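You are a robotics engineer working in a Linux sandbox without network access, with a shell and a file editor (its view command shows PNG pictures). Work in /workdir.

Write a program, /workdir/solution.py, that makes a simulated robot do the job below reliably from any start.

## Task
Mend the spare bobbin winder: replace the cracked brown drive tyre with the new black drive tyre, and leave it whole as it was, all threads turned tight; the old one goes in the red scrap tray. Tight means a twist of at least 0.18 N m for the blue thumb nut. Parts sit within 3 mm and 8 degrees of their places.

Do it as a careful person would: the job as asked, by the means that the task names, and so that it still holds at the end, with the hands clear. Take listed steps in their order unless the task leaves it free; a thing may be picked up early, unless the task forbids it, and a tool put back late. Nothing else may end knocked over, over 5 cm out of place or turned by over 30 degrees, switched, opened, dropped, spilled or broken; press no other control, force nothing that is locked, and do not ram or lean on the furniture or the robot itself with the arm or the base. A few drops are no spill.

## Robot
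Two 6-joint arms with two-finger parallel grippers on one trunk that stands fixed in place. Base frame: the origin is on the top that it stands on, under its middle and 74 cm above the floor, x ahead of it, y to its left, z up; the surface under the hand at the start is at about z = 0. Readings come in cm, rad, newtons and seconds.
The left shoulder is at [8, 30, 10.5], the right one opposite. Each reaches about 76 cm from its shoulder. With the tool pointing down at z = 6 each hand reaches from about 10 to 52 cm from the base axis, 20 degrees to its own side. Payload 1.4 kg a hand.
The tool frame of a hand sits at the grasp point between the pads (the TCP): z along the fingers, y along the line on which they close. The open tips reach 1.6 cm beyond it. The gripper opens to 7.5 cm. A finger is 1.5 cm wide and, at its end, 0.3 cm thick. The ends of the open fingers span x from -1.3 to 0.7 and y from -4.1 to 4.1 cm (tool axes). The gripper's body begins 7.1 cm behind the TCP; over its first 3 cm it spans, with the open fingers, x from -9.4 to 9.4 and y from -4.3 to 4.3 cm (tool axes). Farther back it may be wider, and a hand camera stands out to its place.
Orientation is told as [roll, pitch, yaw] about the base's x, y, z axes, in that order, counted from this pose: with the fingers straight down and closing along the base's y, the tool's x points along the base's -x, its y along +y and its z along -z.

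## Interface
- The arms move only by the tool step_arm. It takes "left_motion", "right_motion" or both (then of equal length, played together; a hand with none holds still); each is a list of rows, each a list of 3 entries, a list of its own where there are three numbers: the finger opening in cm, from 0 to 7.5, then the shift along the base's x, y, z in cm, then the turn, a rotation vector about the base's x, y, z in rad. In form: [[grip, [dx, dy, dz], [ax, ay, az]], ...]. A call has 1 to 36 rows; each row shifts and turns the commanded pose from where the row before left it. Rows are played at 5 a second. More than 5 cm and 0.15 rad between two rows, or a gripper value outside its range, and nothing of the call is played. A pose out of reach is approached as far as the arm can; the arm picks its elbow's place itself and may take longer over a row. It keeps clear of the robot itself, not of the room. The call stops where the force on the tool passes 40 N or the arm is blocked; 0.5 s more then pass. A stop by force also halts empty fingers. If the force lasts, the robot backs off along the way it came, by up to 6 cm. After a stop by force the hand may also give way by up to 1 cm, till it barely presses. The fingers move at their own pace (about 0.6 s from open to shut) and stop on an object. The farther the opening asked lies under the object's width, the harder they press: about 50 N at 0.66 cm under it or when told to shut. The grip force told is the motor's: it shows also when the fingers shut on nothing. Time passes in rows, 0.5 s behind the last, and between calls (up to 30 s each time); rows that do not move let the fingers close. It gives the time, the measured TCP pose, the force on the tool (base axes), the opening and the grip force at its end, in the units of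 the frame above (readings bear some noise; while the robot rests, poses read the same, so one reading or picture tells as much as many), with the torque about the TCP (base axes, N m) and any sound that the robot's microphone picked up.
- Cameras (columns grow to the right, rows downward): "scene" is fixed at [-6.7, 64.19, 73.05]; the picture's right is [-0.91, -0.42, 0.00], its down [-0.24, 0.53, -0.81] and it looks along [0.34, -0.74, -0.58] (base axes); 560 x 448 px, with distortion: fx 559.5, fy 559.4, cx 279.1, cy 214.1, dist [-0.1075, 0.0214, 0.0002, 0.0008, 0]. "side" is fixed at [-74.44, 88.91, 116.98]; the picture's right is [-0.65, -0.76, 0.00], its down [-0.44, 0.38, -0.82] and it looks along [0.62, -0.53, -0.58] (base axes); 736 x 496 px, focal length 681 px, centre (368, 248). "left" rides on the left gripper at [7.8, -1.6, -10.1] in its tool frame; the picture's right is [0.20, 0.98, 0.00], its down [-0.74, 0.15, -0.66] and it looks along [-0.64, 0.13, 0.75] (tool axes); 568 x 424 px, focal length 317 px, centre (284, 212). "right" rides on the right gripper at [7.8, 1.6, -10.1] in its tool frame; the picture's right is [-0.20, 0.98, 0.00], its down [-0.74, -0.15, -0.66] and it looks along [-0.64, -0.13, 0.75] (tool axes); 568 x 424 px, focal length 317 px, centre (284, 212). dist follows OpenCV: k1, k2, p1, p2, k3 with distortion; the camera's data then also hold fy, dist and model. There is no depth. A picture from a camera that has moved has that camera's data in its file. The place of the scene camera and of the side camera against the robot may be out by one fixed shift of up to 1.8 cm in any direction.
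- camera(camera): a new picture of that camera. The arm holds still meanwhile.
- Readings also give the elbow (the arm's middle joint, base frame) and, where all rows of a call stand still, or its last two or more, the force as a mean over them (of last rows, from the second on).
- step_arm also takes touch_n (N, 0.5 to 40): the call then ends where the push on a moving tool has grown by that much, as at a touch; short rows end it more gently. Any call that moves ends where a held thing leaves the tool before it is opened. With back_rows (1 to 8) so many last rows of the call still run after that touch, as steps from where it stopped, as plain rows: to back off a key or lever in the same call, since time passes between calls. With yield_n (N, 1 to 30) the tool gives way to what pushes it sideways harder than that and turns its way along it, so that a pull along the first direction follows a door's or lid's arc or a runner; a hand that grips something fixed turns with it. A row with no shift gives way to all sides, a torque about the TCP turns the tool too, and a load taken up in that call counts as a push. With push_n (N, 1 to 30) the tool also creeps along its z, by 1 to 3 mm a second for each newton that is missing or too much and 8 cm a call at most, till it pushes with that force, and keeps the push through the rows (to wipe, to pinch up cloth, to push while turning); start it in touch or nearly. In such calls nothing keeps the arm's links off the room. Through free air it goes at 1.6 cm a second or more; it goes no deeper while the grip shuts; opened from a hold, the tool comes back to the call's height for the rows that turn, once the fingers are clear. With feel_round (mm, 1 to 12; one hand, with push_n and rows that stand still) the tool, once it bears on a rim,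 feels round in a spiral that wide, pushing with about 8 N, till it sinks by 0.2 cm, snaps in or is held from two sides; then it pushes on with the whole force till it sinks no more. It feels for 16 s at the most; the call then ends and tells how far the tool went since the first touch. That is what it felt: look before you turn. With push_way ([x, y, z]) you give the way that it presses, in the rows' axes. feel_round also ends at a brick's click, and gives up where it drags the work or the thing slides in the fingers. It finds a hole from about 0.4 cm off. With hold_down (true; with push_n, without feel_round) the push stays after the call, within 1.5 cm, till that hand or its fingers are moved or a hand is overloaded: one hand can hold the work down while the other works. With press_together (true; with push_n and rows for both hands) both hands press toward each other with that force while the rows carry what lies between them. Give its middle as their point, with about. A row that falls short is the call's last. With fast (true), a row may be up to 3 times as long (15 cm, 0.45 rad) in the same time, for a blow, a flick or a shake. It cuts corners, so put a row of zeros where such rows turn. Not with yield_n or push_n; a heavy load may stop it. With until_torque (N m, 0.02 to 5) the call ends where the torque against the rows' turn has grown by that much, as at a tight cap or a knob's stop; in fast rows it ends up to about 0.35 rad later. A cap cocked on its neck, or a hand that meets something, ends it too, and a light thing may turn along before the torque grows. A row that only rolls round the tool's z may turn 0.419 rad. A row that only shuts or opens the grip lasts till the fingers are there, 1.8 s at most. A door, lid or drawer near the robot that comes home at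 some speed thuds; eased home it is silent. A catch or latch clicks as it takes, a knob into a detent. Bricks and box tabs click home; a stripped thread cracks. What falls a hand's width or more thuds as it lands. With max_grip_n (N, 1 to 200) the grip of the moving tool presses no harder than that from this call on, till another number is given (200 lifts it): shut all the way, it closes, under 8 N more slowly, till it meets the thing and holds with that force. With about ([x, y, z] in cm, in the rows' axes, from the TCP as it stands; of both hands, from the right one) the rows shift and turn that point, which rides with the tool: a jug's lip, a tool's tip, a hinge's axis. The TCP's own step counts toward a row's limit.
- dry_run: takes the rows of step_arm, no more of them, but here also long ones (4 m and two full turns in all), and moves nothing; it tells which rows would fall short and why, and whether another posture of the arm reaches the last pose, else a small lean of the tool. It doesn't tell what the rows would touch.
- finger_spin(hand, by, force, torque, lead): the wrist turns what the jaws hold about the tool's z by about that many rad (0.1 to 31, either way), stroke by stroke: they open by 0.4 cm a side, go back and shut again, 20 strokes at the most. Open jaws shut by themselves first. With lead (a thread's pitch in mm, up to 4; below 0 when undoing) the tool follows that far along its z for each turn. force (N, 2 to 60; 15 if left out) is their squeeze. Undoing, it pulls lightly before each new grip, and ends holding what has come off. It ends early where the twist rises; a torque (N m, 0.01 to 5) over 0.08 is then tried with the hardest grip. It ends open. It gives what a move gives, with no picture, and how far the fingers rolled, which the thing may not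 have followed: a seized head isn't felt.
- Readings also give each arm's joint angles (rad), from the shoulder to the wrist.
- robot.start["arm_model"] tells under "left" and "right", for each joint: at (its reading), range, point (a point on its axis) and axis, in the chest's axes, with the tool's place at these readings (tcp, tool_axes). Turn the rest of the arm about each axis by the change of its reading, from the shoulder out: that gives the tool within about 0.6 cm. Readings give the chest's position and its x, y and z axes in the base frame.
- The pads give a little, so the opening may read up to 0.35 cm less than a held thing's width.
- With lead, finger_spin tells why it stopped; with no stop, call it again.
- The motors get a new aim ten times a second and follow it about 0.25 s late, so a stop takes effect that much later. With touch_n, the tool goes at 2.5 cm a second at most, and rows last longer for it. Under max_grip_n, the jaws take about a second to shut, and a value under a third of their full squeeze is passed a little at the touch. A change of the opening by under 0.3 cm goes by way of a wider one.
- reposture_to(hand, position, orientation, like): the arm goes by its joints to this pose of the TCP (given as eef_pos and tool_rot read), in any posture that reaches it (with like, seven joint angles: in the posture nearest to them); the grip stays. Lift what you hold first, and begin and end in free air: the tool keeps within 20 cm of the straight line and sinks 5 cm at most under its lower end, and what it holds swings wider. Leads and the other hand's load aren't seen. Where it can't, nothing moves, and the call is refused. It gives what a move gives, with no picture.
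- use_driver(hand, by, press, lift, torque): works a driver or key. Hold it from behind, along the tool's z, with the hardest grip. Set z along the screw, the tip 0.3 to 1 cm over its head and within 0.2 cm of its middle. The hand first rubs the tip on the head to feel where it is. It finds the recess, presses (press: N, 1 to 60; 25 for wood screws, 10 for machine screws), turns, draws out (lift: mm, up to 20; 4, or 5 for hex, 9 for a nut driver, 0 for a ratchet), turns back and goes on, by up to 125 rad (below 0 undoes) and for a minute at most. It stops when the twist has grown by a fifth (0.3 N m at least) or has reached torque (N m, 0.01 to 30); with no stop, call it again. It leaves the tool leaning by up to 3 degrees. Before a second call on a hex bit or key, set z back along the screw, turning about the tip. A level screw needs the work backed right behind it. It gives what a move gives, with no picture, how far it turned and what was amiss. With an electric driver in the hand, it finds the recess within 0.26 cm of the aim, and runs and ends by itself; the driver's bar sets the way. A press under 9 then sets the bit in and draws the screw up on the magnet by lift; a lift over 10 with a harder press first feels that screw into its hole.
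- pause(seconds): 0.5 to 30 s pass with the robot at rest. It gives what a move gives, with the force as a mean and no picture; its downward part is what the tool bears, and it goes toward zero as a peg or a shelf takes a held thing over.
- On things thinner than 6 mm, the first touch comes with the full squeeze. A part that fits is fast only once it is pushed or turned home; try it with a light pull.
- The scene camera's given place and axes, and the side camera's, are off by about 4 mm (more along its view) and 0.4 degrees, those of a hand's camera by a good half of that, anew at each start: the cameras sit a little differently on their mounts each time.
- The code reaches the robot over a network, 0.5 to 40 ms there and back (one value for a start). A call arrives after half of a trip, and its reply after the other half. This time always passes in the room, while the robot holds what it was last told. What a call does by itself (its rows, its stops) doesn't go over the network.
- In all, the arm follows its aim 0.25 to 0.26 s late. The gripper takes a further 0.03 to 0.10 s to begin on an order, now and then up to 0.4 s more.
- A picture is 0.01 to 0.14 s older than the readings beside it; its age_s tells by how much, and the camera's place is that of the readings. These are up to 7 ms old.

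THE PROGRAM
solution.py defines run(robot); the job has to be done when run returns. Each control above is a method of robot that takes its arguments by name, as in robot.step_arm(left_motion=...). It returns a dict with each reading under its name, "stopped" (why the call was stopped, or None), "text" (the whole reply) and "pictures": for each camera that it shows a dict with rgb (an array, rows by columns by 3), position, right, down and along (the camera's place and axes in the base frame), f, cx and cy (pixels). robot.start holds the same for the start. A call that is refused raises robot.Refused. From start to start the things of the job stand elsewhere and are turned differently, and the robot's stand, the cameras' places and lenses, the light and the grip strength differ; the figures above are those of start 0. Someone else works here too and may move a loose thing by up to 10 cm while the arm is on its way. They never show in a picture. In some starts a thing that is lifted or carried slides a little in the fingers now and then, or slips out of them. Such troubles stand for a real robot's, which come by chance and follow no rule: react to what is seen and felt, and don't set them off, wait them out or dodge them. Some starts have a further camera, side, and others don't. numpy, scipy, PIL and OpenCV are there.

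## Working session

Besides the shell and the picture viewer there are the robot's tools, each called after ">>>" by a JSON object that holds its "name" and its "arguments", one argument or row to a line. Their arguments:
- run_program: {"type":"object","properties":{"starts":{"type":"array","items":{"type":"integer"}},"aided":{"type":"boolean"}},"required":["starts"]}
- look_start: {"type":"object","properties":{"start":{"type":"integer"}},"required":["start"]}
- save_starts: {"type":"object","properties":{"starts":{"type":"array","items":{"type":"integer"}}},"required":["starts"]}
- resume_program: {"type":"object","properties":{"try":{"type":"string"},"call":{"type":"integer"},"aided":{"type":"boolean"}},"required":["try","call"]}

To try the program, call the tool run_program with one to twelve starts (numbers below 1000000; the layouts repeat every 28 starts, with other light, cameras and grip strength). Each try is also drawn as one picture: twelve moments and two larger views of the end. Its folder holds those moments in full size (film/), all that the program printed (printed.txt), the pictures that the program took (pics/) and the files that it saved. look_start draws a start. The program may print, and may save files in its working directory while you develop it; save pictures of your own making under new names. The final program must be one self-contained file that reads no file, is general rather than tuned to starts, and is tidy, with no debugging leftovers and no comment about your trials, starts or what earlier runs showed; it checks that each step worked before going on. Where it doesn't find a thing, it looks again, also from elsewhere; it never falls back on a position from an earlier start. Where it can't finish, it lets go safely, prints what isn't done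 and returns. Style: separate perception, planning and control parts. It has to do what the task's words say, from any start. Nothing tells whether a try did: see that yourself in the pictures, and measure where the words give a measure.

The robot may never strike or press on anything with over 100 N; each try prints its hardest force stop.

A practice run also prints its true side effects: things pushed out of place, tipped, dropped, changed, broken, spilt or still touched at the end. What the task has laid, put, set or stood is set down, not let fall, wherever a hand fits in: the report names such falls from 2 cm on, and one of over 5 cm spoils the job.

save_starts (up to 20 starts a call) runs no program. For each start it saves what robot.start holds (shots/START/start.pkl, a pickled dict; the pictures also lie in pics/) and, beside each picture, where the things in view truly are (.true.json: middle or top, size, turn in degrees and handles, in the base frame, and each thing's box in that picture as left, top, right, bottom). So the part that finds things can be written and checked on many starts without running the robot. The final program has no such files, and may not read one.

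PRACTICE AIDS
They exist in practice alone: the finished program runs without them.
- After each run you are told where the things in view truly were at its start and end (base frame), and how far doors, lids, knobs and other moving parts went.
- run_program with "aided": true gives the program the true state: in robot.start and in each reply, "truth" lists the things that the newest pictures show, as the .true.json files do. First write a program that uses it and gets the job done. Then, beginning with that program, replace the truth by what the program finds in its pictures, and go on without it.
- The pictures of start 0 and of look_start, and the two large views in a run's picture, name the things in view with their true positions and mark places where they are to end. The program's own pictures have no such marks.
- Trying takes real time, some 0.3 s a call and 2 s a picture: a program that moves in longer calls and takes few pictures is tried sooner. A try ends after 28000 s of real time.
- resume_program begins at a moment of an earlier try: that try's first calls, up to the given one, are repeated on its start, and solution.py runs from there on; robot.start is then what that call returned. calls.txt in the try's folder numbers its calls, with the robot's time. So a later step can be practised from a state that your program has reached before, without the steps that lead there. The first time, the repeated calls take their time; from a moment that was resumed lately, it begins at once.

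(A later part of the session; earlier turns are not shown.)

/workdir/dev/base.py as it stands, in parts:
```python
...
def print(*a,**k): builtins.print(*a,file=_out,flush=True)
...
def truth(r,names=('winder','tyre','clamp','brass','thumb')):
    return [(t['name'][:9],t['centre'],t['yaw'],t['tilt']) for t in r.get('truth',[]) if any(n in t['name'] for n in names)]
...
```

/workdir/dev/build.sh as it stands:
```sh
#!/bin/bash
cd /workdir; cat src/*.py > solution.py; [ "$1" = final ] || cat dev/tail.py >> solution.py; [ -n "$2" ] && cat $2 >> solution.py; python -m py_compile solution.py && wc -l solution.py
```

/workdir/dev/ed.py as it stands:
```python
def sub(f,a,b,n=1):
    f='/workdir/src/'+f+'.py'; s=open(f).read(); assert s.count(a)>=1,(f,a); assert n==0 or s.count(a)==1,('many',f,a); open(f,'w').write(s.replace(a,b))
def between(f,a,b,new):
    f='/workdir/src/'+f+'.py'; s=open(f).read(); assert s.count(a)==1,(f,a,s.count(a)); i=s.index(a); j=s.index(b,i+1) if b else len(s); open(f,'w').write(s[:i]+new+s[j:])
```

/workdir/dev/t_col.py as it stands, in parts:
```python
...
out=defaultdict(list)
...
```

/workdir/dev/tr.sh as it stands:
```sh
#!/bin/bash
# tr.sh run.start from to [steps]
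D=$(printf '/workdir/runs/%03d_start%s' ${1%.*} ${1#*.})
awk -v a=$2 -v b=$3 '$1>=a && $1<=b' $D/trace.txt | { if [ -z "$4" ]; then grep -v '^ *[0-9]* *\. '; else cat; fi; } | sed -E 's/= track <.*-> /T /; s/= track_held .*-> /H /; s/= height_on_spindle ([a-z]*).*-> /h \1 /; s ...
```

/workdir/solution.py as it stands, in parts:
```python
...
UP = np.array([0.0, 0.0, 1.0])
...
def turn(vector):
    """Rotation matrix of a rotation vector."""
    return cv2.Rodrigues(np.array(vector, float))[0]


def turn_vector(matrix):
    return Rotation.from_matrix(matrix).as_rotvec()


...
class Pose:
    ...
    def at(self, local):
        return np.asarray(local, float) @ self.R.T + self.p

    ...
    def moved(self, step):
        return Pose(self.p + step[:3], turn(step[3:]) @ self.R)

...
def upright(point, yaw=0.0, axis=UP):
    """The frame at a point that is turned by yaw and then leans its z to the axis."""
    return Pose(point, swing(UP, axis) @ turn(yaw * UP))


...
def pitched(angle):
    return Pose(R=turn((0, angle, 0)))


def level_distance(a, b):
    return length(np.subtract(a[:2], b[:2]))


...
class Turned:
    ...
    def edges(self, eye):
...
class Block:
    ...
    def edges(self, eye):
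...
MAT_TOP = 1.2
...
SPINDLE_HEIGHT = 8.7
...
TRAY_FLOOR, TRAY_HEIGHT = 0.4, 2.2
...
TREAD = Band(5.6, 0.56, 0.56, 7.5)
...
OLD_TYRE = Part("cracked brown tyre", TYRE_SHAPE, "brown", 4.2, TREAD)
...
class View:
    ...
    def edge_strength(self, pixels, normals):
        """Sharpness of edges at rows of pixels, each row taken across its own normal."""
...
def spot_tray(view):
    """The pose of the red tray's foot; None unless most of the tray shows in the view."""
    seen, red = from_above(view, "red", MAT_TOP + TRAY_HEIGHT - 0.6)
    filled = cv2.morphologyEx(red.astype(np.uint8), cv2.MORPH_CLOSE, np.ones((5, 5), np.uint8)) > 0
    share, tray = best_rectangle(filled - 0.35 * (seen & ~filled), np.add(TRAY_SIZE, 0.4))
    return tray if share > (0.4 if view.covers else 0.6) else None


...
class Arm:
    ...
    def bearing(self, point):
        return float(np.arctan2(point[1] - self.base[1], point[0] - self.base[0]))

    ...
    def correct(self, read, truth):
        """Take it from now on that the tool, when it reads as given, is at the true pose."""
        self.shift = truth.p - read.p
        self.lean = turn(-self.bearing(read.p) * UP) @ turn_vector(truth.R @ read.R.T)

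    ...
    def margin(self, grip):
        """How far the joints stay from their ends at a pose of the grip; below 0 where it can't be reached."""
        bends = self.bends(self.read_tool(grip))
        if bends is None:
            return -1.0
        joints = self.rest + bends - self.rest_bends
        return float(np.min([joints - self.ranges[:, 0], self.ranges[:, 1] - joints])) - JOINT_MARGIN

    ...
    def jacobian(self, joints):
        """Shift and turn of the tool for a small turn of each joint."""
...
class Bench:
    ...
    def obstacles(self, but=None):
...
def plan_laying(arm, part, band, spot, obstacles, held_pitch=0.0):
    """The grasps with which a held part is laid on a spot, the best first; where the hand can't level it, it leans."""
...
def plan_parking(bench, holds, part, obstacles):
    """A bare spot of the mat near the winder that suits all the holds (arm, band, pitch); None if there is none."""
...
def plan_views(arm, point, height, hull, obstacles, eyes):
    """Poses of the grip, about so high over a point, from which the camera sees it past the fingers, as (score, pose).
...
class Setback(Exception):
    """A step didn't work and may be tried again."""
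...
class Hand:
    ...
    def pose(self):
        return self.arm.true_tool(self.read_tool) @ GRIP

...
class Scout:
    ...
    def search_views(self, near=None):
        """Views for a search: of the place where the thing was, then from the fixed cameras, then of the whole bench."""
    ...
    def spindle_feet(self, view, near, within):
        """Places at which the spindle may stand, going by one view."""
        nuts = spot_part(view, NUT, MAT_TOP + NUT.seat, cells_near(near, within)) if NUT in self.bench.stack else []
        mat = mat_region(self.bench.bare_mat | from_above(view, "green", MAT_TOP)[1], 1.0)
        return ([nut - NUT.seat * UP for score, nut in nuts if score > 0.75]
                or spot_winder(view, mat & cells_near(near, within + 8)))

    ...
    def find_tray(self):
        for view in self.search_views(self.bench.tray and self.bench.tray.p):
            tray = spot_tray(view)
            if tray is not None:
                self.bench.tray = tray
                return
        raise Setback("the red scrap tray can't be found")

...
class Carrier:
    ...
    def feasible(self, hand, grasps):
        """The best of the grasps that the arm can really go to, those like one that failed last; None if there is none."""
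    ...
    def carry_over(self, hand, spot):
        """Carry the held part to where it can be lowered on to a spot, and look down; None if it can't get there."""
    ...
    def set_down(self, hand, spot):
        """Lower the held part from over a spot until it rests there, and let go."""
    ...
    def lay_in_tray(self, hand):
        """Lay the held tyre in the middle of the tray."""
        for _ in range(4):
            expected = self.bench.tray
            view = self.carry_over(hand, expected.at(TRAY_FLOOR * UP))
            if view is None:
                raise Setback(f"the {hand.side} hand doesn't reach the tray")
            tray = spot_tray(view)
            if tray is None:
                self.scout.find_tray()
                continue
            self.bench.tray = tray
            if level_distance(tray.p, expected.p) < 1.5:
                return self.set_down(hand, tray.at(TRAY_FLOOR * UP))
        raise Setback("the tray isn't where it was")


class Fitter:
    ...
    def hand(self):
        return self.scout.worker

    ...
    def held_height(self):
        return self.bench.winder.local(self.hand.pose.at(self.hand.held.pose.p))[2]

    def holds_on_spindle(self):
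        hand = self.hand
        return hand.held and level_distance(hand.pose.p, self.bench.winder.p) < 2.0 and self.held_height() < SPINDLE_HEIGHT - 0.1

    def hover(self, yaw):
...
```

```bash
cd /workdir; W=150 dev/tr.sh 22.24 512 537 s; echo; W=150 dev/tr.sh 22.24 622 680 | head -70
```

```text
 512 . L 1r g.0 d[-.06,.04,-.61] r[.00,.00,.00] -> [36.57,8.95,11.36] [-.03,-.22,-.59] F[3, -1, 2] T[-.01,.00,.00] w1.85/28 
 512 TRUE co[36.9,8.5,10.2]y-28.0t0
 513 . L 1r g.0 d[.00,.00,-.35] r[.00,.00,.00] -> [36.50,9.00,10.96] [-.03,-.22,-.59] F[2, 0, 0] T[.00,.02,-.04] w1.85/28 
 513 TRUE co[36.8,8.5,9.9]y-28.0t0
 514 . L 1r g.0 d[.00,.00,-.35] r[.00,.00,.00] -> [36.51,8.98,10.70] [-.03,-.22,-.59] F[2, -1, 0] T[.01,.02,-.03] w1.85/28 
 514 TRUE co[36.8,8.5,9.6]y-28.0t0
 515 . L 1r g.0 d[.00,.00,-.35] r[.00,.00,.00] -> [36.50,9.01,10.34] [-.03,-.22,-.59] F[2, -1, 1] T[.04,-.01,-.02] w1.85/28 
 515 TRUE co[36.8,8.6,9.2]y-28.0t0
 516 . L 1r g.0 d[.00,.00,-.35] r[.00,.00,.00] -> [36.55,8.96,10.18] [-.03,-.22,-.59] F[0, 0, 0] T[.01,.03,.02] w1.85/28 
 516 TRUE co[36.9,8.5,9.1]y-28.0t0
 517 . L 1r g.0 d[.00,.00,-.35] r[.00,.00,.00] -> [36.51,8.97,9.75] [-.03,-.22,-.59] F[2, 0, 0] T[-.01,.00,.00] w1.85/28 
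 517 TRUE co[36.8,8.5,8.6]y-28.0t0
 518 . L 1r g.0 d[.00,.00,-.35] r[.00,.00,.00] -> [36.52,9.01,9.67] [-.03,-.23,-.59] F[2, 0, 3] T[.04,.06,.01] w1.85/28 
 519 . L 1r g.0 d[.00,.00,-.35] r[.00,.00,.00] -> [36.49,8.97,9.65] [-.03,-.23,-.59] F[2, -1, 5] T[.07,.07,.00] w1.85/28 
 519 TRUE co[36.8,8.5,8.6]y-28.0t1
 519 < feel_along True
 520 H <-.18,.01,-.06 y1.16 a.012,.002>q.66n73
 520 T <36.74,8.81,1.19 y-1.33 a.003,.002>q.85n421
 521 . L 1r g.0 d[.09,.02,.57] r[.00,-.01,-.00] -> [36.52,9.02,9.68] [-.03,-.23,-.59] F[1, 0, 1] T[.03,.00,-.02] w1.85/28 
 522 . L 1r g4.2 d[.00,.00,.00] r[.00,.00,.00] -> [36.52,9.02,9.67] [-.03,-.23,-.59] F[1, 0, 0] T[.01,.02,.00] w4.26/0 
 522 TRUE co[36.8,8.5,8.6]y-28.0t0
 523 . L 2r g4.2 d[.02,.04,3.68] r[.01,.04,-.01] -> [36.38,9.06,13.58] [-.04,-.22,-.59] F[-3, 1, -2] T[-.01,-.03,.01] w4.26/0 
 523 > measure collar
 524 T <36.80,9.00,1.16 y-1.33 a-.002,-.003>q.83n515
 524 h collar (6.80,.69)
 524 < measure 6.80
 524 < attempt True
 524 > attempt do up the thumb nut nut
 524 > do_up nut
 524 > get_hold nut L
 524 > fetch nut L
 524 > picker nut L
 524 > feasible L
 525 < feasible <23.90,-6.36,1.12 y-.81>s3.5b3.15
 525 < picker L
 525 > pick_up L nut
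 525 > hover_over L nut
 525 > feasible L
 526 < feasible <23.90,-6.36,1.12 y-.81>s3.5b3.15
 526 > travel L <23.90,-6.36,5.62 y-.81>
 527 . L 19r g7.5 d[-12.98,-14.99,-6.95] r[.04,.01,-.20] -> [23.76,-6.01,7.19] [-.02,-.18,-.81] F[0, 0, 1] T[.01,.04,.03] w7.46/0 
 528 = spot_part nut 1.17 -> ((1.00,[24.00,-6.90,1.17]))
 528 = acquire_part nut <23.90,-6.36,1.02 y.00> 12.00 -> (<24.43,-7.27,.88 y.00 a.006,-.005>q.68n120,<24.41,-7.26,.91 y.00 a.008,-.007>q.68n120) [.7s]
 528 < hover_over <23.90,-6.36,1.12 y-.81>s3.5b3.15
 529 . L 1r g5.2 d[.00,.00,.00] r[.00,.00,.00] -> [23.75,-5.97,7.04] [-.02,-.18,-.81] F[0, 1, 0] T[.03,-.03,.00] w5.15/0 
 530 . L 2r g5.2 d[.26,-.97,-2.89] r[-.01,.01,-.02] -> [24.05,-7.06,4.30] [-.02,-.19,-.81] F[0, 0, 1] T[-.02,.01,.01] w5.15/0 
 531 T <24.30,-7.37,.92 y.00 a-.002,-.000>q.67n121
 532 . L 1r g5.2 d[-.09,-.06,-1.65] r[-.00,.00,.02] -> [24.01,-7.14,3.10] [-.03,-.18,-.81] F[2, -3, 6] T[.13,-.03,.00] w5.15/0 
 532 > feel_along L [.00,-.00,-1.00] .76
 533 . L 1r g5.2 d[-.01,.01,-.53] r[.00,.00,.00] -> [24.01,-7.15,3.02] [-.03,-.18,-.81] F[-1, -1, 7] T[.13,-.14,.03] w5.15/0 
 534 . L 1r g5.2 d[.00,.00,-.35] r[.00,.00,.00] -> [24.00,-7.16,3.00] [-.03,-.18,-.81] F[0, 0, 9] T[.19,-.15,.05] w5.15/0 
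 534 < feel_along True
 535 . L 1r g5.2 d[.22,-.15,1.29] r[-.01,-.01,-.00] -> [24.10,-7.10,3.10] [-.02,-.19,-.81] F[1, -1, 5] T[.09,-.09,.03] w5.15/0 
 536 T <24.38,-7.32,1.04 y.00 a-.002,-.000>q.65n123
 536 ! SETBACK in pick_up: the blue thumb nut isn't between the fingers
 536 > recover nut
 536 > find_winder 
 536 > sight_winder L [36.77,8.95,1.20]
 536 > look_at [36.77,8.95,7.20] 7.00 L

 622 T <23.41,-6.56,.94 y.00 a.002,-.032>q.69n123
 622 ! SETBACK in pick_up: the blue thumb nut isn't between the fingers
 622 > recover nut
 622 > find_winder 
 622 > sight_winder L [36.84,9.05,1.20]
 622 > look_at [36.84,9.05,7.20] 7.00 L
 625 = spot_winder -> ([38.36,4.49,1.20],[37.24,8.71,1.20])
 625 = acquire_winder [38.36,4.49,1.20] -> <37.91,4.81,1.22 y1.83 a-.006,-.018>q.40n510 [1.1s]
 625 = acquire_winder [37.24,8.71,1.20] -> <36.85,9.04,1.17 y-1.32 a-.001,.001>q.84n540 [1.1s]
 625 = acquire_winder [36.84,9.05,1.20] -> <36.85,9.04,1.17 y-1.32 a-.001,.001>q.84n540 [1.1s]
 625 < sight_winder True
 625 > look_on_spindle nut
 625 > hover -.60
 625 > travel L <36.84,9.06,12.70 y-.60>
 626 > measure nut
 627 T <36.79,9.01,1.23 y-1.32 a.002,.001>q.84n533
 627 h nut (8.41,.00)
 627 ! SETBACK in measure: the blue thumb nut isn't on the spindle
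 628 = spot_part nut 9.35 -> ()
 628 = acquire_part nut <36.81,9.02,9.20 y-1.32> 1.00 -> () [.5s]
 628 > do_up nut
 628 > get_hold nut L
 628 > fetch nut L
 628 > find_part nut
 628 > examine nut [23.41,-6.56,1.20] 10.00 2
 628 > look_at [23.41,-6.56,1.20] 11.50
 632 = spot_part nut 1.35 -> ((.99,[23.70,-7.20,1.35]))
 632 = acquire_part nut <23.41,-6.56,1.20 y.00> 10.00 -> (<23.72,-7.13,1.17 y.00 a.047,.086>q.80n120,<23.74,-7.11,1.14 y-.00 a.046,.084>q.80n120)
 632 > picker nut L
 632 > feasible L
 634 < feasible <23.72,-7.13,1.27 y.37>s2.6b3.15
 634 < picker L
 634 > pick_up L nut
 634 > hover_over L nut
 634 > feasible L
 635 < feasible <23.72,-7.13,1.27 y.37>s2.6b3.15
 635 > travel L <23.72,-7.13,5.77 y.37>
 637 = spot_part nut 1.18 -> ((1.00,[24.60,-6.60,1.18]))
 637 = acquire_part nut <23.72,-7.13,1.17 y.00 a.047,.086> 12.00 -> (<24.69,-6.72,1.18 y-.00 a.011,.032>q.69n121,<24.25,-6.99,1.66 y-.00 a.043,.083>q.
 637 < hover_over <23.72,-7.13,1.27 y.37>s2.6b3.15
 640 T <24.85,-6.69,1.10 y-.00 a.008,.025>q.65n122
 642 T <24.94,-6.67,1.09 y-.00 a.001,.018>q.65n121
 644 T <24.97,-6.66,1.06 y-.00 a-.004,.014>q.65n121
 645 > feel_along L [.00,.00,-1.00] .65
 647 < feel_along True
 649 T <24.94,-6.65,1.04 y-.00 a-.009,.009>q.67n123
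 649 > close_on L nut <24.94,-6.65,1.04 y-.00 a-.009,.009>
 651 TRUE nut[24.0,-7.5,2.0]y-59.0t180
 652 TRUE nut[24.0,-7.5,3.7]y-59.0t179
 653 H <-.06,.06,-.47 y-.37 a.000,.017>q.64n97
 653 > start 
 653 > bring_over_spindle .90
 653 > travel L <36.90,9.02,11.87 y.90 a.013,-.011>
 654 TRUE nut[36.2,7.9,12.8]y-28.0t179
 654 > centre_over 9.90 .90 .60
 655 H <-.07,.08,-.46 y-.37 a.000,.008>q.63n96
 655 T <37.55,9.44,1.25 y-1.32 a-.022,-.016>q.81n444
 656 TRUE nut[36.5,8.2,11.4]y-28.0t179
 656 > centre_over 9.00 .90 .10 0
 657 H <-.06,.09,-.48 y-.37 a.000,.003>q.64n96
 657 T <37.30,9.15,1.24 y-1.32 a-.000,-.001>q.79n411
 657 > feel_along L [-.00,-.00,-1.00] 1.20
 658 TRUE nut[36.6,8.1,11.1]y-28.0t179
 659 TRUE nut[36.6,8.1,10.9]y-28.0t179
 660 TRUE nut[36.6,8.1,10.7]y-28.0t179
 661 < feel_along True
 662 H <-.05,.09,-.48 y-.37 a-.001,.001>q.63n96
 662 T <37.31,9.10,1.16 y-1.32 a-.001,.003>q.81n378
 662 > screw L -2.90
 663 TRUE nut[36.9,8.5,10.2]y166.0t177
```

```bash
cd /workdir; W=150 dev/tr.sh 22.14 280 320
```

```text
 280 TRUE old[23.5,3.1,8.7]y-50.0t51
 281 TRUE old[23.4,3.1,8.7]y-50.0t51
 281 H <.58,-.02,.52 y-1.31 a-.192,-.008>q.82n208
 281 > lay_in_tray R
 281 > carry_over R [37.20,-15.00,1.60]
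 281 > feasible R
 282 < feasible <37.11,-15.06,1.61 y.60 a.158,.108>s2.3b5.6
 282 > travel R <36.64,-15.36,4.72 y.60 a.158,.108>
 283 TRUE old[35.9,-14.3,7.2]y-107.0t1
 284 H <.54,-.00,.53 y-1.31 a-.183,-.009>q.86n207
 284 = spot_tray -> None
 284 > find_tray 
 284 > look_at [37.20,-15.00,1.20] 13.50
 286 TRUE old[32.3,-16.0,17.2]y-115.0t12
 287 H <.54,-.01,.53 y-1.31 a-.184,-.009>q.86n208
 287 = spot_tray -> <37.20,-15.00,1.20 y1.70>
 287 > carry_over R [37.20,-15.00,1.60]
 287 > feasible R
 288 < feasible <37.11,-15.06,1.61 y.60 a.152,.103>s2.3b5.6
 288 > travel R <36.68,-15.35,4.70 y.60 a.152,.103>
 289 TRUE old[35.8,-14.5,7.1]y-108.0t1
 290 H <.53,-.00,.54 y-1.31 a-.182,-.010>q.87n207
 290 = spot_tray -> None
 290 > find_tray 
 290 > look_at [37.20,-15.00,1.20] 13.50
 292 TRUE old[32.5,-16.0,17.0]y-115.0t12
 293 H <.54,-.01,.54 y-1.31 a-.183,-.009>q.86n208
 293 = spot_tray -> <37.20,-15.00,1.20 y1.70>
 293 > carry_over R [37.20,-15.00,1.60]
 293 > feasible R
 294 < feasible <37.12,-15.06,1.61 y.60 a.151,.103>s2.3b5.6
 294 > travel R <36.68,-15.35,4.69 y.60 a.151,.103>
 295 TRUE old[35.8,-14.5,7.3]y-108.0t2
 296 H <.53,-.00,.54 y-1.31 a-.182,-.009>q.86n207
 296 = spot_tray -> None
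 296 > find_tray 
 296 > look_at [37.20,-15.00,1.20] 13.50
 298 TRUE old[32.5,-16.0,17.2]y-115.0t12
 299 H <.54,-.01,.54 y-1.31 a-.184,-.008>q.85n208
 299 = spot_tray -> <37.20,-15.00,1.20 y1.70>
 299 > carry_over R [37.20,-15.00,1.60]
 299 > feasible R
 300 < feasible <37.11,-15.06,1.61 y.60 a.152,.104>s2.3b5.6
 300 > travel R <36.68,-15.34,4.69 y.60 a.152,.104>
 301 TRUE old[35.9,-14.5,7.5]y-107.0t2
 302 H <.53,-.00,.54 y-1.31 a-.181,-.010>q.86n207
 302 = spot_tray -> None
 302 > find_tray 
 302 > look_at [37.20,-15.00,1.20] 13.50
 304 TRUE old[32.5,-15.9,17.1]y-115.0t12
 305 H <.54,-.01,.54 y-1.31 a-.183,-.009>q.86n208
 305 = spot_tray -> <37.50,-15.60,1.20 y1.70>
 305 ! SETBACK in lay_in_tray: the tray isn't where it was
 305 > recover brown
 305 > find_winder 
 305 > sight_winder R [23.99,5.39,1.20]
 305 > look_at [23.99,5.39,7.20] 7.00 R
 307 TRUE old[23.6,5.4,16.4]y-78.0t12
 308 H <.55,-.01,.53 y-1.31 a-.187,-.007>q.84n208
 308 = spot_winder -> ([25.99,1.41,1.20],[23.81,5.19,1.20])
 308 = acquire_winder [25.99,1.41,1.20] -> <26.07,1.90,.33 y2.13 a-.010,.017>q.52n341 [.6s]
 308 = acquire_winder [23.81,5.19,1.20] -> <23.75,5.59,.30 y-1.00 a.033,.001>q.79n362 [.6s]
 308 = acquire_winder [23.99,5.39,1.20] -> <23.75,5.59,.31 y-1.00 a.033,.001>q.79n362 [.7s]
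 308 < sight_winder True
 308 > scrap brown
 308 > feasible L
 308 > get_hold brown R
 308 > fetch brown R
 308 > lay_in_tray R
 308 > carry_over R [37.50,-15.60,1.60]
 308 > feasible R
 309 < feasible <37.41,-15.66,1.61 y.58 a.156,.102>s2.3b5.6
 309 > travel R <36.96,-15.94,4.70 y.58 a.156,.102>
 310 TRUE old[36.3,-14.9,6.2]y-108.0t1
 311 H <.53,-.01,.54 y-1.31 a-.184,-.006>q.86n208
 311 = spot_tray -> <37.80,-15.30,1.20 y1.70>
 311 > set_down R [37.80,-15.30,1.60]
 312 TRUE old[36.9,-14.6,3.9]y-108.0t1
 312 > feel_along R [-.00,-.00,-1.00] 3.20
 313 TRUE old[36.9,-14.6,3.5]y-108.0t1
 314 TRUE old[36.9,-14.6,3.2]y-108.0t1
 315 TRUE old[36.9,-14.6,2.8]y-108.0t1
 316 TRUE old[36.9,-14.6,2.6]y-108.0t1
 317 < feel_along True
 319 TRUE old[36.8,-14.5,2.2]y-108.0t0
```

```bash
cd /workdir; cp -r src dev/src_022; cat > /tmp/e.py <<'EOF'
exec(open('/workdir/dev/ed.py').read())
sub('g_job','''        """Lay the held tyre in the middle of the tray."""
        for _ in range(4):
            expected = self.bench.tray
            view = self.carry_over(hand, expected.at(TRAY_FLOOR * UP))
            if view is None:
                raise Setback(f"the {hand.side} hand doesn't reach the tray")
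            tray = spot_tray(view)
            if tray is None:
                self.scout.find_tray()
                continue
''','''        """Lay the held tyre in the middle of the tray; where the tyre hides the tray, a view from higher up must do."""
        confirmed = None
        for _ in range(4):
            expected = self.bench.tray
            view = self.carry_over(hand, expected.at(TRAY_FLOOR * UP))
            if view is None:
                raise Setback(f"the {hand.side} hand doesn't reach the tray")
            tray = spot_tray(view) or confirmed
            if tray is None:
                self.scout.find_tray()
                confirmed = self.bench.tray if level_distance(self.bench.tray.p, expected.p) < 1.5 else None
                continue
''')
EOF
python /tmp/e.py; dev/build.sh final; awk 'length>125' solution.py | wc -l; awk '{ if (length>m) m=length } END {print m}' solution.py; sed -n '/def lay_in_tray/,/^class/p' solution.py; grep -n "truth\|open(\|pickle" solution.py
```

```text
2126 solution.py
5
129
    def lay_in_tray(self, hand):
        """Lay the held tyre in the middle of the tray; where the tyre hides the tray, a view from higher up must do."""
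        confirmed = None
        for _ in range(4):
            expected = self.bench.tray
            view = self.carry_over(hand, expected.at(TRAY_FLOOR * UP))
            if view is None:
                raise Setback(f"the {hand.side} hand doesn't reach the tray")
            tray = spot_tray(view) or confirmed
            if tray is None:
                self.scout.find_tray()
                confirmed = self.bench.tray if level_distance(self.bench.tray.p, expected.p) < 1.5 else None
                continue
            self.bench.tray = tray
            if level_distance(tray.p, expected.p) < 1.5:
                return self.set_down(hand, tray.at(TRAY_FLOOR * UP))
        raise Setback("the tray isn't where it was")


class Fitter:
838:    def correct(self, read, truth):
840:        self.shift = truth.p - read.p
841:        self.lean = turn(-self.bearing(read.p) * UP) @ turn_vector(truth.R @ read.R.T)
```

```bash
cd /workdir; cat > /tmp/e.py <<'EOF'
exec(open('/workdir/dev/ed.py').read())
between('g_job','''        confirmed = None
''','''        raise Setback("the tray isn't where it was")''','''        confirmed = False
        for _ in range(4):
            expected = self.bench.tray
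            view = self.carry_over(hand, expected.at(TRAY_FLOOR * UP))
            if view is None:
                raise Setback(f"the {hand.side} hand doesn't reach the tray")
            seen = spot_tray(view)
            if seen:
                self.bench.tray = seen
            elif not confirmed:
                self.scout.find_tray()
            in_place = level_distance(self.bench.tray.p, expected.p) < 1.5
            if in_place and (seen or confirmed):
                return self.set_down(hand, self.bench.tray.at(TRAY_FLOOR * UP))
            confirmed = in_place
''')
sub('e_plan','''    def correct(self, read, truth):
        """Take it from now on that the tool, when it reads as given, is at the true pose."""
        self.shift = truth.p - read.p
        self.lean = turn(-self.bearing(read.p) * UP) @ turn_vector(truth.R @ read.R.T)''','''    def correct(self, read, seen):
        """Take it from now on that the tool, when it reads as given, is where its camera has shown it to be."""
        self.shift = seen.p - read.p
        self.lean = turn(-self.bearing(read.p) * UP) @ turn_vector(seen.R @ read.R.T)''')
EOF
cat dev/ed.py; python /tmp/e.py; dev/build.sh final; sed -n '/def lay_in_tray/,/^class/p' solution.py; awk 'length>120 {print FILENAME":"FNR": "$0}' src/*.py
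```

```text
def sub(f,a,b,n=1):
    f='/workdir/src/'+f+'.py'; s=open(f).read(); assert s.count(a)>=1,(f,a); assert n==0 or s.count(a)==1,('many',f,a); open(f,'w').write(s.replace(a,b))
def between(f,a,b,new):
    f='/workdir/src/'+f+'.py'; s=open(f).read(); assert s.count(a)==1,(f,a,s.count(a)); i=s.index(a); j=s.index(b,i+1) if b else len(s); open(f,'w').write(s[:i]+new+s[j:])
2127 solution.py
    def lay_in_tray(self, hand):
        """Lay the held tyre in the middle of the tray; where the tyre hides the tray, a view from higher up must do."""
        confirmed = False
        for _ in range(4):
            expected = self.bench.tray
            view = self.carry_over(hand, expected.at(TRAY_FLOOR * UP))
            if view is None:
                raise Setback(f"the {hand.side} hand doesn't reach the tray")
            seen = spot_tray(view)
            if seen:
                self.bench.tray = seen
            elif not confirmed:
                self.scout.find_tray()
            in_place = level_distance(self.bench.tray.p, expected.p) < 1.5
            if in_place and (seen or confirmed):
                return self.set_down(hand, self.bench.tray.at(TRAY_FLOOR * UP))
            confirmed = in_place
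        raise Setback("the tray isn't where it was")


class Fitter:
src/c_view.py:97:         strengths = np.array([np.linalg.norm(np.cos(angle) * across + np.sin(angle) * down, axis=2) for angle in angles])
src/c_view.py:157:             rows.append(np.c_[frame.at(edges[:, :3]), edges[:, 3:6] @ frame.R.T, edges[:, 6], np.full(len(edges), number)])
src/c_view.py:189:         strength = self.view.edge_strength(self.pixels[:, None] + offsets[:, None] * self.normals[:, None], self.normals)
src/c_view.py:193:         places = offsets[1:-1] + np.clip(0.25 * (after - before) / np.maximum(2 * here - before - after, 1e-6), -0.5, 0.5)
src/d_find.py:37:     """Likely places of a part in a region of cells, as (score, point): patches of its colour and size, the best first."""
src/d_find.py:126:     """Fit a part that rests any way up near one of the points; seen edge on it would match any line, so that is left out."""
src/e_plan.py:66:         return np.array([bearing * self.axes[0, 2], shoulder, elbow, dip - shoulder - elbow, -np.arcsin(axes[1, 2]), -roll])
src/e_plan.py:107:         points += [(x, side * (opening / 2 + y), z) for x in np.linspace(back, 0.6, 4) for y in (0, thick) for side in (-1, 1)]
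src/e_plan.py:108:     points += [(x, y * max(opening / 2 + 2.5, 4.3), -6.6) for x in np.linspace(-9.4, 0.6, 6) for y in np.linspace(-1, 1, 7)]
src/e_plan.py:289:         if all(arm.margin(upright(foot + height * UP, yaw) @ pitched(pitch)) > 0.04 for height in (4.0, SPINDLE_HEIGHT + 1.2)):
src/e_plan.py:310:         grasps = [plan_laying(arm, part, band, np.r_[spots[index], MAT_TOP], obstacles, pitch) for arm, band, pitch in holds]
src/f_hand.py:136:         aim, trail = tool.moved(self.arm.jacobian(joints) @ self.lead), np.clip(self.lead, -self.friction, self.friction)
src/f_hand.py:186:             if len(forces) > 1 and (lag > 1.25 * stride or lag > 0.7 * stride and forces[-1] > np.median(forces[:-1]) + 3.0):
src/g_job.py:41:             options += [(*view, each) for view in plan_views(each.arm, point, height, each.hull, self.bench.obstacles(), eyes)]
src/g_job.py:55:         """Views for a search: of the place where the thing was, then from the fixed cameras, then of the whole bench."""
src/g_job.py:113:             feet = chain([last], (foot for view in self.search_views(last) for foot in self.spindle_feet(view, last, 15.0)))
src/g_job.py:156:         """Where a loose part may lie, going by one view, as (score, point): on the winder's body, on the mat or beside it."""
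src/g_job.py:236:         """The best of the grasps that the arm can really go to, those like one that failed last; None if there is none."""
src/g_job.py:314:         grasp = self.feasible(hand, plan_laying(hand.arm, held.part, held.band, spot, self.bench.obstacles(), held.pitch))
src/g_job.py:336:         holds = [(hand.arm, hand.held.band, hand.held.pitch) if hand.held else (hand.arm, part.band, 0.0) for hand in hands]
src/g_job.py:338:             passing = plan_parking(bench, [(hand.arm, TREAD, 0.0) for hand in self.scout.hands], OLD_TYRE, bench.obstacles())
src/g_job.py:410:         return hand.held and level_distance(hand.pose.p, self.bench.winder.p) < 2.0 and self.held_height() < SPINDLE_HEIGHT - 0.1
src/g_job.py:670:         grasps = plan_laying(scout.worker.arm, part, part.band, bench.tray.at(TRAY_FLOOR * UP), bench.obstacles(but=part))
```

```bash
cd /workdir; cat > /tmp/e.py <<'EOF'
exec(open('/workdir/dev/ed.py').read())
sub('c_view','''        strengths = np.array([np.linalg.norm(np.cos(angle) * across + np.sin(angle) * down, axis=2) for angle in angles])
''','''        strengths = np.array([np.linalg.norm(np.cos(angle) * across + np.sin(angle) * down, axis=2)
                              for angle in angles])
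''')
sub('c_view','''            rows.append(np.c_[frame.at(edges[:, :3]), edges[:, 3:6] @ frame.R.T, edges[:, 6], np.full(len(edges), number)])
''','''            owners = np.full(len(edges), number)
            rows.append(np.c_[frame.at(edges[:, :3]), edges[:, 3:6] @ frame.R.T, edges[:, 6], owners])
''')
sub('c_view','''        strength = self.view.edge_strength(self.pixels[:, None] + offsets[:, None] * self.normals[:, None], self.normals)
''','''        pixels = self.pixels[:, None] + offsets[:, None] * self.normals[:, None]
        strength = self.view.edge_strength(pixels, self.normals)
''')
sub('c_view','''        places = offsets[1:-1] + np.clip(0.25 * (after - before) / np.maximum(2 * here - before - after, 1e-6), -0.5, 0.5)
''','''        bend = np.maximum(2 * here - before - after, 1e-6)
        places = offsets[1:-1] + np.clip(0.25 * (after - before) / bend, -0.5, 0.5)
''')
sub('d_find','''"""Likely places of a part in a region of cells, as (score, point): patches of its colour and size, the best first."""''',
 '''"""Patches of a part's colour and size in a region of cells, as (score, point), the best first."""''')
sub('d_find','''"""Fit a part that rests any way up near one of the points; seen edge on it would match any line, so that is left out."""''',
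 '''"""Fit a part that rests any way up near one of the points, except edge on, where it would match any line."""''')
sub('e_plan','''        return np.array([bearing * self.axes[0, 2], shoulder, elbow, dip - shoulder - elbow, -np.arcsin(axes[1, 2]), -roll])
''','''        sway = np.arcsin(axes[1, 2])
        return np.array([bearing * self.axes[0, 2], shoulder, elbow, dip - shoulder - elbow, -sway, -roll])
''')
sub('e_plan','''        points += [(x, side * (opening / 2 + y), z) for x in np.linspace(back, 0.6, 4) for y in (0, thick) for side in (-1, 1)]
    points += [(x, y * max(opening / 2 + 2.5, 4.3), -6.6) for x in np.linspace(-9.4, 0.6, 6) for y in np.linspace(-1, 1, 7)]
''','''        points += [(x, side * (opening / 2 + y), z)
                   for x, y, side in product(np.linspace(back, 0.6, 4), (0, thick), (-1, 1))]
    points += [(x, y * max(opening / 2 + 2.5, 4.3), -6.6)
               for x, y in product(np.linspace(-9.4, 0.6, 6), np.linspace(-1, 1, 7))]
''')
sub('e_plan','''        if all(arm.margin(upright(foot + height * UP, yaw) @ pitched(pitch)) > 0.04 for height in (4.0, SPINDLE_HEIGHT + 1.2)):
''','''        ends = [upright(foot + height * UP, yaw) @ pitched(pitch) for height in (4.0, SPINDLE_HEIGHT + 1.2)]
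        if all(arm.margin(grip) > 0.04 for grip in ends):
''')
sub('e_plan','''        grasps = [plan_laying(arm, part, band, np.r_[spots[index], MAT_TOP], obstacles, pitch) for arm, band, pitch in holds]
''','''        spot = np.r_[spots[index], MAT_TOP]
        grasps = [plan_laying(arm, part, band, spot, obstacles, pitch) for arm, band, pitch in holds]
''')
sub('f_hand','''        aim, trail = tool.moved(self.arm.jacobian(joints) @ self.lead), np.clip(self.lead, -self.friction, self.friction)
''','''        aim = tool.moved(self.arm.jacobian(joints) @ self.lead)
        trail = np.clip(self.lead, -self.friction, self.friction)
''')
sub('f_hand','''            if len(forces) > 1 and (lag > 1.25 * stride or lag > 0.7 * stride and forces[-1] > np.median(forces[:-1]) + 3.0):
                return True
''','''            if len(forces) > 1:
                presses = forces[-1] > np.median(forces[:-1]) + 3.0
                if lag > (0.7 if presses else 1.25) * stride:
                    return True
''')
sub('g_job','''            options += [(*view, each) for view in plan_views(each.arm, point, height, each.hull, self.bench.obstacles(), eyes)]
''','''            views = plan_views(each.arm, point, height, each.hull, self.bench.obstacles(), eyes)
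            options += [(*view, each) for view in views]
''')
sub('g_job','''"""Views for a search: of the place where the thing was, then from the fixed cameras, then of the whole bench."""''',
 '''"""Views for a search: of where the thing was, then from the fixed cameras, then of the whole bench."""''')
sub('g_job','''            feet = chain([last], (foot for view in self.search_views(last) for foot in self.spindle_feet(view, last, 15.0)))
''','''            others = (foot for view in self.search_views(last) for foot in self.spindle_feet(view, last, 15.0))
            feet = chain([last], others)
''')
sub('g_job','''"""Where a loose part may lie, going by one view, as (score, point): on the winder's body, on the mat or beside it."""''',
 '''"""Likely places of a loose part in a view, as (score, point): on the winder's body, or on or by the mat."""''')
sub('g_job','''"""The best of the grasps that the arm can really go to, those like one that failed last; None if there is none."""''',
 '''"""The best grasp that the arm can really go to, or None; those that are like a failed one come last."""''')
sub('g_job','''        grasp = self.feasible(hand, plan_laying(hand.arm, held.part, held.band, spot, self.bench.obstacles(), held.pitch))
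''','''        grasps = plan_laying(hand.arm, held.part, held.band, spot, self.bench.obstacles(), held.pitch)
        grasp = self.feasible(hand, grasps)
''')
sub('g_job','''        holds = [(hand.arm, hand.held.band, hand.held.pitch) if hand.held else (hand.arm, part.band, 0.0) for hand in hands]
''','''        holds = [(hand.arm, hand.held.band, hand.held.pitch) if hand.held else (hand.arm, part.band, 0.0)
                 for hand in hands]
''')
sub('g_job','''            passing = plan_parking(bench, [(hand.arm, TREAD, 0.0) for hand in self.scout.hands], OLD_TYRE, bench.obstacles())
''','''            both = [(hand.arm, TREAD, 0.0) for hand in self.scout.hands]
            passing = plan_parking(bench, both, OLD_TYRE, bench.obstacles())
''')
sub('g_job','''        hand = self.hand
        return hand.held and level_distance(hand.pose.p, self.bench.winder.p) < 2.0 and self.held_height() < SPINDLE_HEIGHT - 0.1
''','''        return (self.hand.held and level_distance(self.hand.pose.p, self.bench.winder.p) < 2.0
                and self.held_height() < SPINDLE_HEIGHT - 0.1)
''')
sub('g_job','''        grasps = plan_laying(scout.worker.arm, part, part.band, bench.tray.at(TRAY_FLOOR * UP), bench.obstacles(but=part))
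''','''        floor = bench.tray.at(TRAY_FLOOR * UP)
        grasps = plan_laying(scout.worker.arm, part, part.band, floor, bench.obstacles(but=part))
''')
EOF
python /tmp/e.py; dev/build.sh final; awk 'length>120 {print FILENAME":"FNR": "$0}' src/*.py
python - <<'EOF'
import ast,re,collections
s=open('/workdir/solution.py').read()
t=ast.parse(s)
words=collections.Counter(re.findall(r'[A-Za-z_]\w*',s))
for n in ast.walk(t):
    if isinstance(n,(ast.FunctionDef,ast.ClassDef)) and words[n.name]<2: print('unused',n.name)
    if isinstance(n,ast.Name) and isinstance(n.ctx,ast.Store) and words[n.id]<2: print('unused name',n.id)
    if isinstance(n,ast.alias) and words[(n.asname or n.name)]<2: print('unused import',n.name)
EOF
python -c "import solution"
```

```text
2145 solution.py
unused __matmul__
unused __len__
```

>>> {"name": "run_program", "arguments": {
  "starts": [200,201,202,203],
  "aided": false
}}

```text
start 200: the program ran to its end; ended at 665 s after 481 calls; force stops 0; side effects: none; picture: runs/023_start200/film.png
truly, at the start (base frame, cm): spare winder body middle [24.0, 4.5, 5.6], turned -83.0 degrees; black drive tyre middle [21.7, -16.1, 1.8], turned 125.0 degrees; clamp plate middle [23.8, 6.7, 7.3], turned -83.0 degrees; blue thumb nut middle [23.8, 6.7, 9.9], turned -83.0 degrees; cracked brown drive tyre middle [23.8, 6.7, 6.0], turned -83.0 degrees; scrap tray top [36.1, -10.1, 1.6], turned 97.0 degrees; red cone spring middle [42.2, 30.0, 2.9], turned -90.0 degrees; green cone spring middle [36.0, 30.0, 2.9], turned -90.0 degrees; tension knob middle [42.2, 23.6, 2.2], turned -90.0 degrees; tension knob middle [36.0, 23.6, 2.2], turned -90.0 degrees; black release collar middle [42.2, 36.4, 2.4], turned -90.0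 degrees; black release collar middle [36.0, 36.4, 2.4], turned -90.0 degrees; yellow cone spring middle [48.4, 30.0, 2.9], turned -90.0 degrees; tension knob middle [48.4, 23.6, 2.2], turned -90.0 degrees; black release collar middle [48.4, 36.4, 2.4], turned -90.0 degrees; tension unit base middle [27.2, 29.4, 4.5], turned -90.0 degrees
truly, at the end (base frame, cm): spare winder body middle [24.0, 4.6, 5.6], turned -83.0 degrees; black drive tyre middle [23.8, 6.7, 6.0], turned 123.0 degrees; clamp plate middle [23.8, 6.8, 7.3], turned -79.0 degrees; brass collar middle [23.8, 6.8, 8.5], turned -79.0 degrees; blue thumb nut middle [23.8, 6.8, 9.9], turned -108.0 degrees; cracked brown drive tyre middle [35.7, -10.2, 2.2], turned -41.0 degrees; scrap tray top [36.1, -10.1, 1.6], turned 97.0 degrees; red cone spring middle [42.2, 30.0, 2.9], turned -90.0 degrees; green cone spring middle [36.0, 30.0, 2.9], turned -90.0 degrees; tension knob middle [42.2, 23.6, 2.2], turned -90.0 degrees; tension knob middle [36.0, 23.6, 2.2], turned -90.0 degrees; black release collar middle [42.2, 36.4, 2.4], turned -90.0 degrees; black release collar middle [36.0, 36.4, 2.4], turned -90.0 degrees; yellow cone spring middle [48.4, 30.0, 2.9], turned -90.0 degrees; tension knob middle [48.4, 23.6, 2.2], turned -90.0 degrees; black release collar middle [48.4, 36.4, 2.4], turned -90.0 degrees
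The winder is mended.

start 201: the program ran to its end; ended at 646 s after 468 calls; force stops 0; side effects: none; picture: runs/023_start201/film.png
truly, at the start (base frame, cm): spare winder body middle [28.0, 8.9, 5.6], turned -85.0 degrees; black drive tyre middle [14.5, 12.7, 1.8], turned -160.0 degrees; clamp plate middle [27.8, 11.1, 7.3], turned -85.0 degrees; brass collar middle [27.8, 11.1, 8.5], turned -85.0 degrees; blue thumb nut middle [27.8, 11.1, 9.9], turned -85.0 degrees; cracked brown drive tyre middle [27.8, 11.1, 6.0], turned -85.0 degrees; scrap tray top [34.0, -14.2, 1.6], turned -93.0 degrees; tension knob middle [37.2, 28.6, 2.2], turned -90.0 degrees; tension knob middle [43.4, 28.6, 2.2], turned -90.0 degrees; red cone spring middle [37.2, 35.0, 2.9], turned -90.0 degrees; yellow cone spring middle [43.4, 35.0, 2.9], turned -90.0 degrees; tension knob middle [31.0, 28.6, 2.2], turned -90.0 degrees; green cone spring middle [31.0, 35.0, 2.9], turned -90.0 degrees; black release collar middle [37.2, 41.4, 2.4], turned -90.0 degrees; black release collar middle [43.4, 41.4, 2.4], turned -90.0 degrees; black release collar middle [31.0, 41.4, 2.4], turned -90.0 degrees
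truly, at the end (base frame, cm): spare winder body middle [28.0, 8.9, 5.6], turned -85.0 degrees; black drive tyre middle [27.8, 11.1, 6.0], turned 178.0 degrees; clamp plate middle [27.8, 11.1, 7.3], turned -86.0 degrees; brass collar middle [27.8, 11.1, 8.5], turned -85.0 degrees; blue thumb nut middle [27.8, 11.1, 9.9], turned -106.0 degrees; cracked brown drive tyre middle [34.3, -14.6, 2.2], turned -84.0 degrees; scrap tray top [34.0, -14.2, 1.6], turned -93.0 degrees; tension knob middle [37.2, 28.6, 2.2], turned -90.0 degrees; tension knob middle [43.4, 28.6, 2.2], turned -90.0 degrees; red cone spring middle [37.2, 35.0, 2.9], turned -90.0 degrees; yellow cone spring middle [43.4, 35.0, 2.9], turned -90.0 degrees; tension knob middle [31.0, 28.6, 2.2], turned -90.0 degrees; green cone spring middle [31.0, 35.0, 2.9], turned -90.0 degrees; black release collar middle [37.2, 41.4, 2.4], turned -90.0 degrees; black release collar middle [43.4, 41.4, 2.4], turned -90.0 degrees; black release collar middle [31.0, 41.4, 2.4], turned -90.0 degrees
The winder is mended.

start 202: the program ran to its end; ended at 730 s after 542 calls; force stops 0; side effects: none; picture: runs/023_start202/film.png
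truly, at the start (base frame, cm): spare winder body middle [36.7, -7.9, 5.6], turned -70.0 degrees; black drive tyre middle [20.6, -13.1, 1.8], turned 78.0 degrees; clamp plate middle [35.9, -5.8, 7.3], turned -70.0 degrees; blue thumb nut middle [35.9, -5.8, 9.9], turned -70.0 degrees; cracked brown drive tyre middle [35.9, -5.8, 6.0], turned -70.0 degrees; scrap tray top [30.1, -31.8, 1.6], turned 120.0 degrees; black release collar middle [42.2, 26.4, 2.4], turned -90.0 degrees; tension disc middle [42.2, 32.8, 2.3], turned -90.0 degrees; black release collar middle [36.0, 26.4, 2.4], turned -90.0 degrees; tension disc middle [36.0, 32.8, 2.3], turned -90.0 degrees; tension unit kit board middle [36.0, 29.6, 1.3], turned -90.0 degrees; black release collar middle [48.4, 26.4, 2.4], turned -90.0 degrees; tension disc middle [48.4, 32.8, 2.3], turned -90.0 degrees; red cone spring middle [42.2, 20.0, 2.9], turned -90.0 degrees; green cone spring middle [36.0, 20.0, 2.9], turned -90.0 degrees; tension disc middle [42.2, 39.2, 2.3], turned -90.0 degrees
truly, at the end (base frame, cm): spare winder body middle [36.7, -7.8, 5.6], turned -70.0 degrees; black drive tyre middle [35.9, -5.8, 6.0], turned 112.0 degrees; clamp plate middle [36.0, -5.8, 7.3], turned -77.0 degrees; brass collar middle [35.9, -5.8, 8.5], turned -78.0 degrees; blue thumb nut middle [35.9, -5.8, 9.9], turned -49.0 degrees; cracked brown drive tyre middle [30.1, -31.9, 2.2], turned -113.0 degrees; scrap tray top [30.1, -31.8, 1.6], turned 120.0 degrees; black release collar middle [42.2, 26.4, 2.4], turned -90.0 degrees; tension disc middle [42.2, 32.8, 2.3], turned -90.0 degrees; black release collar middle [36.0, 26.4, 2.4], turned -90.0 degrees; tension disc middle [36.0, 32.8, 2.3], turned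 -90.0 degrees; tension unit kit board middle [36.0, 29.6, 1.3], turned -90.0 degrees; black release collar middle [48.4, 26.4, 2.4], turned -90.0 degrees; tension disc middle [48.4, 32.8, 2.3], turned -90.0 degrees; red cone spring middle [42.2, 20.0, 2.9], turned -90.0 degrees; tension disc middle [42.2, 39.2, 2.3], turned -90.0 degrees
The winder is mended.

start 203: the program ran to its end; ended at 707 s after 499 calls; force stops 0; side effects: none; picture: runs/023_start203/film.png
truly, at the start (base frame, cm): spare winder body middle [31.3, 1.8, 5.6], turned -76.0 degrees; black drive tyre middle [23.3, -13.5, 1.8], turned -91.0 degrees; clamp plate middle [30.8, 4.0, 7.3], turned -76.0 degrees; blue thumb nut middle [30.8, 4.0, 9.9], turned -76.0 degrees; cracked brown drive tyre middle [30.8, 4.0, 6.0], turned -76.0 degrees; scrap tray top [41.7, -19.1, 1.6], turned -80.0 degrees; red cone spring middle [42.2, 30.0, 2.9], turned -90.0 degrees; green cone spring middle [36.0, 30.0, 2.9], turned -90.0 degrees; tension knob middle [42.2, 23.6, 2.2], turned -90.0 degrees; tension knob middle [36.0, 23.6, 2.2], turned -90.0 degrees; black release collar middle [42.2, 36.4, 2.4], turned -90.0 degrees; black release collar middle [36.0, 36.4, 2.4], turned -90.0 degrees; yellow cone spring middle [48.4, 30.0, 2.9], turned -90.0 degrees; tension knob middle [48.4, 23.6, 2.2], turned -90.0 degrees; black release collar middle [48.4, 36.4, 2.4], turned -90.0 degrees; red scrap tray middle [41.7, -19.1, 2.3], turned -80.0 degrees
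truly, at the end (base frame, cm): spare winder body middle [31.3, 1.8, 5.6], turned -76.0 degrees; black drive tyre middle [30.8, 3.9, 6.0], turned -71.0 degrees; clamp plate middle [30.7, 4.0, 7.3], turned -74.0 degrees; brass collar middle [30.7, 4.0, 8.5], turned -74.0 degrees; blue thumb nut middle [30.7, 4.0, 9.9], turned -102.0 degrees; cracked brown drive tyre middle [41.5, -19.2, 2.2], turned -28.0 degrees; scrap tray top [41.7, -19.1, 1.6], turned -80.0 degrees; red cone spring middle [42.2, 30.0, 2.9], turned -90.0 degrees; green cone spring middle [36.0, 30.0, 2.9], turned -90.0 degrees; tension knob middle [42.2, 23.6, 2.2], turned -90.0 degrees; black release collar middle [42.2, 36.4, 2.4], turned -90.0 degrees; black release collar middle [36.0, 36.4, 2.4], turned -90.0 degrees; red scrap tray middle [41.7, -19.1, 2.3], turned -80.0 degrees; tension knob middle [48.4, 23.6, 2.2], turned -90.0 degrees; black release collar middle [48.4, 36.4, 2.4], turned -90.0 degrees; tension unit base middle [27.2, 29.4, 4.5], turned -90.0 degrees
The winder is mended.
```

View /workdir/runs/023_start200/film.png

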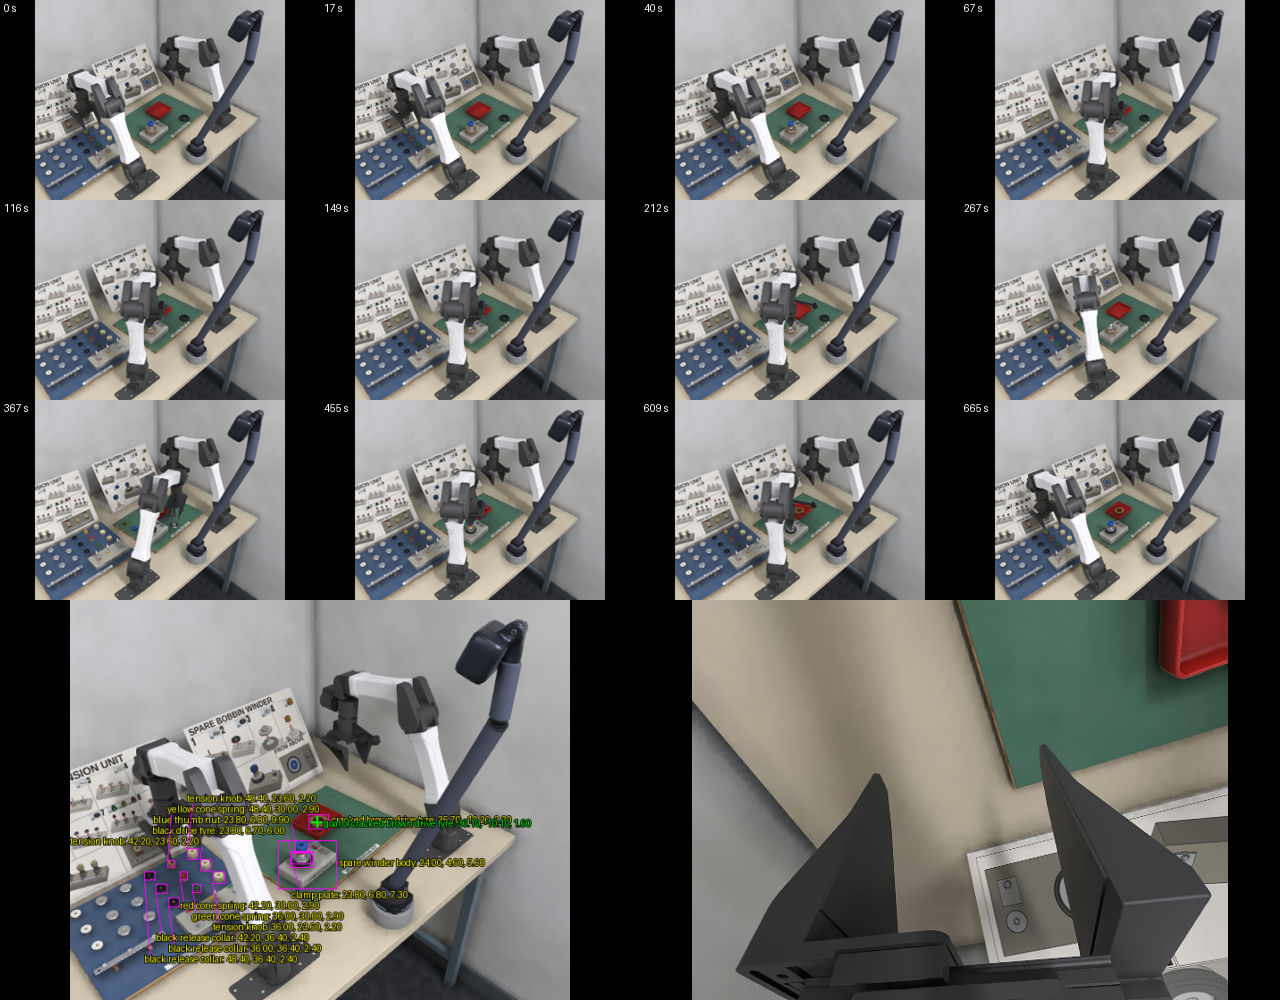

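```bash
cd /workdir; ls runs/023_start200 runs/023_start200/film; ls runs/023_start200/pics | tail -4; tail -30 runs/023_start200/calls.txt | cut -c1-260; cat runs/023_start200/printed.txt | cut -c1-300
```

```text
runs/023_start200:
calls.txt
film
film.png
pics
printed.txt
solution.py

runs/023_start200/film:
00_0s.png
01_17s.png
02_40s.png
03_67s.png
04_116s.png
05_149s.png
06_212s.png
07_267s.png
08_367s.png
09_455s.png
10_609s.png
11_665s.png
521_left.json
521_left.png
526_left.json
526_left.png
452 610.0 s step_arm
453 611.7 s step_arm
454 619.7 s step_arm
455 620.4 s step_arm
456 621.3 s step_arm
457 627.3 s step_arm
458 627.3 s camera
459 628.1 s step_arm
460 629.8 s step_arm
461 637.8 s step_arm
462 638.5 s step_arm
463 639.4 s step_arm
464 644.4 s step_arm
465 644.4 s camera
466 645.3 s step_arm
467 647.0 s step_arm
468 648.7 s step_arm
469 648.7 s camera
470 650.5 s step_arm
471 650.5 s camera
472 652.4 s step_arm
473 652.4 s camera
474 654.2 s step_arm
475 654.2 s camera
476 656.0 s step_arm
477 656.7 s step_arm
478 657.6 s step_arm
479 660.0 s step_arm
480 660.0 s camera
481 665.0 s step_arm
The winder is mended.
```

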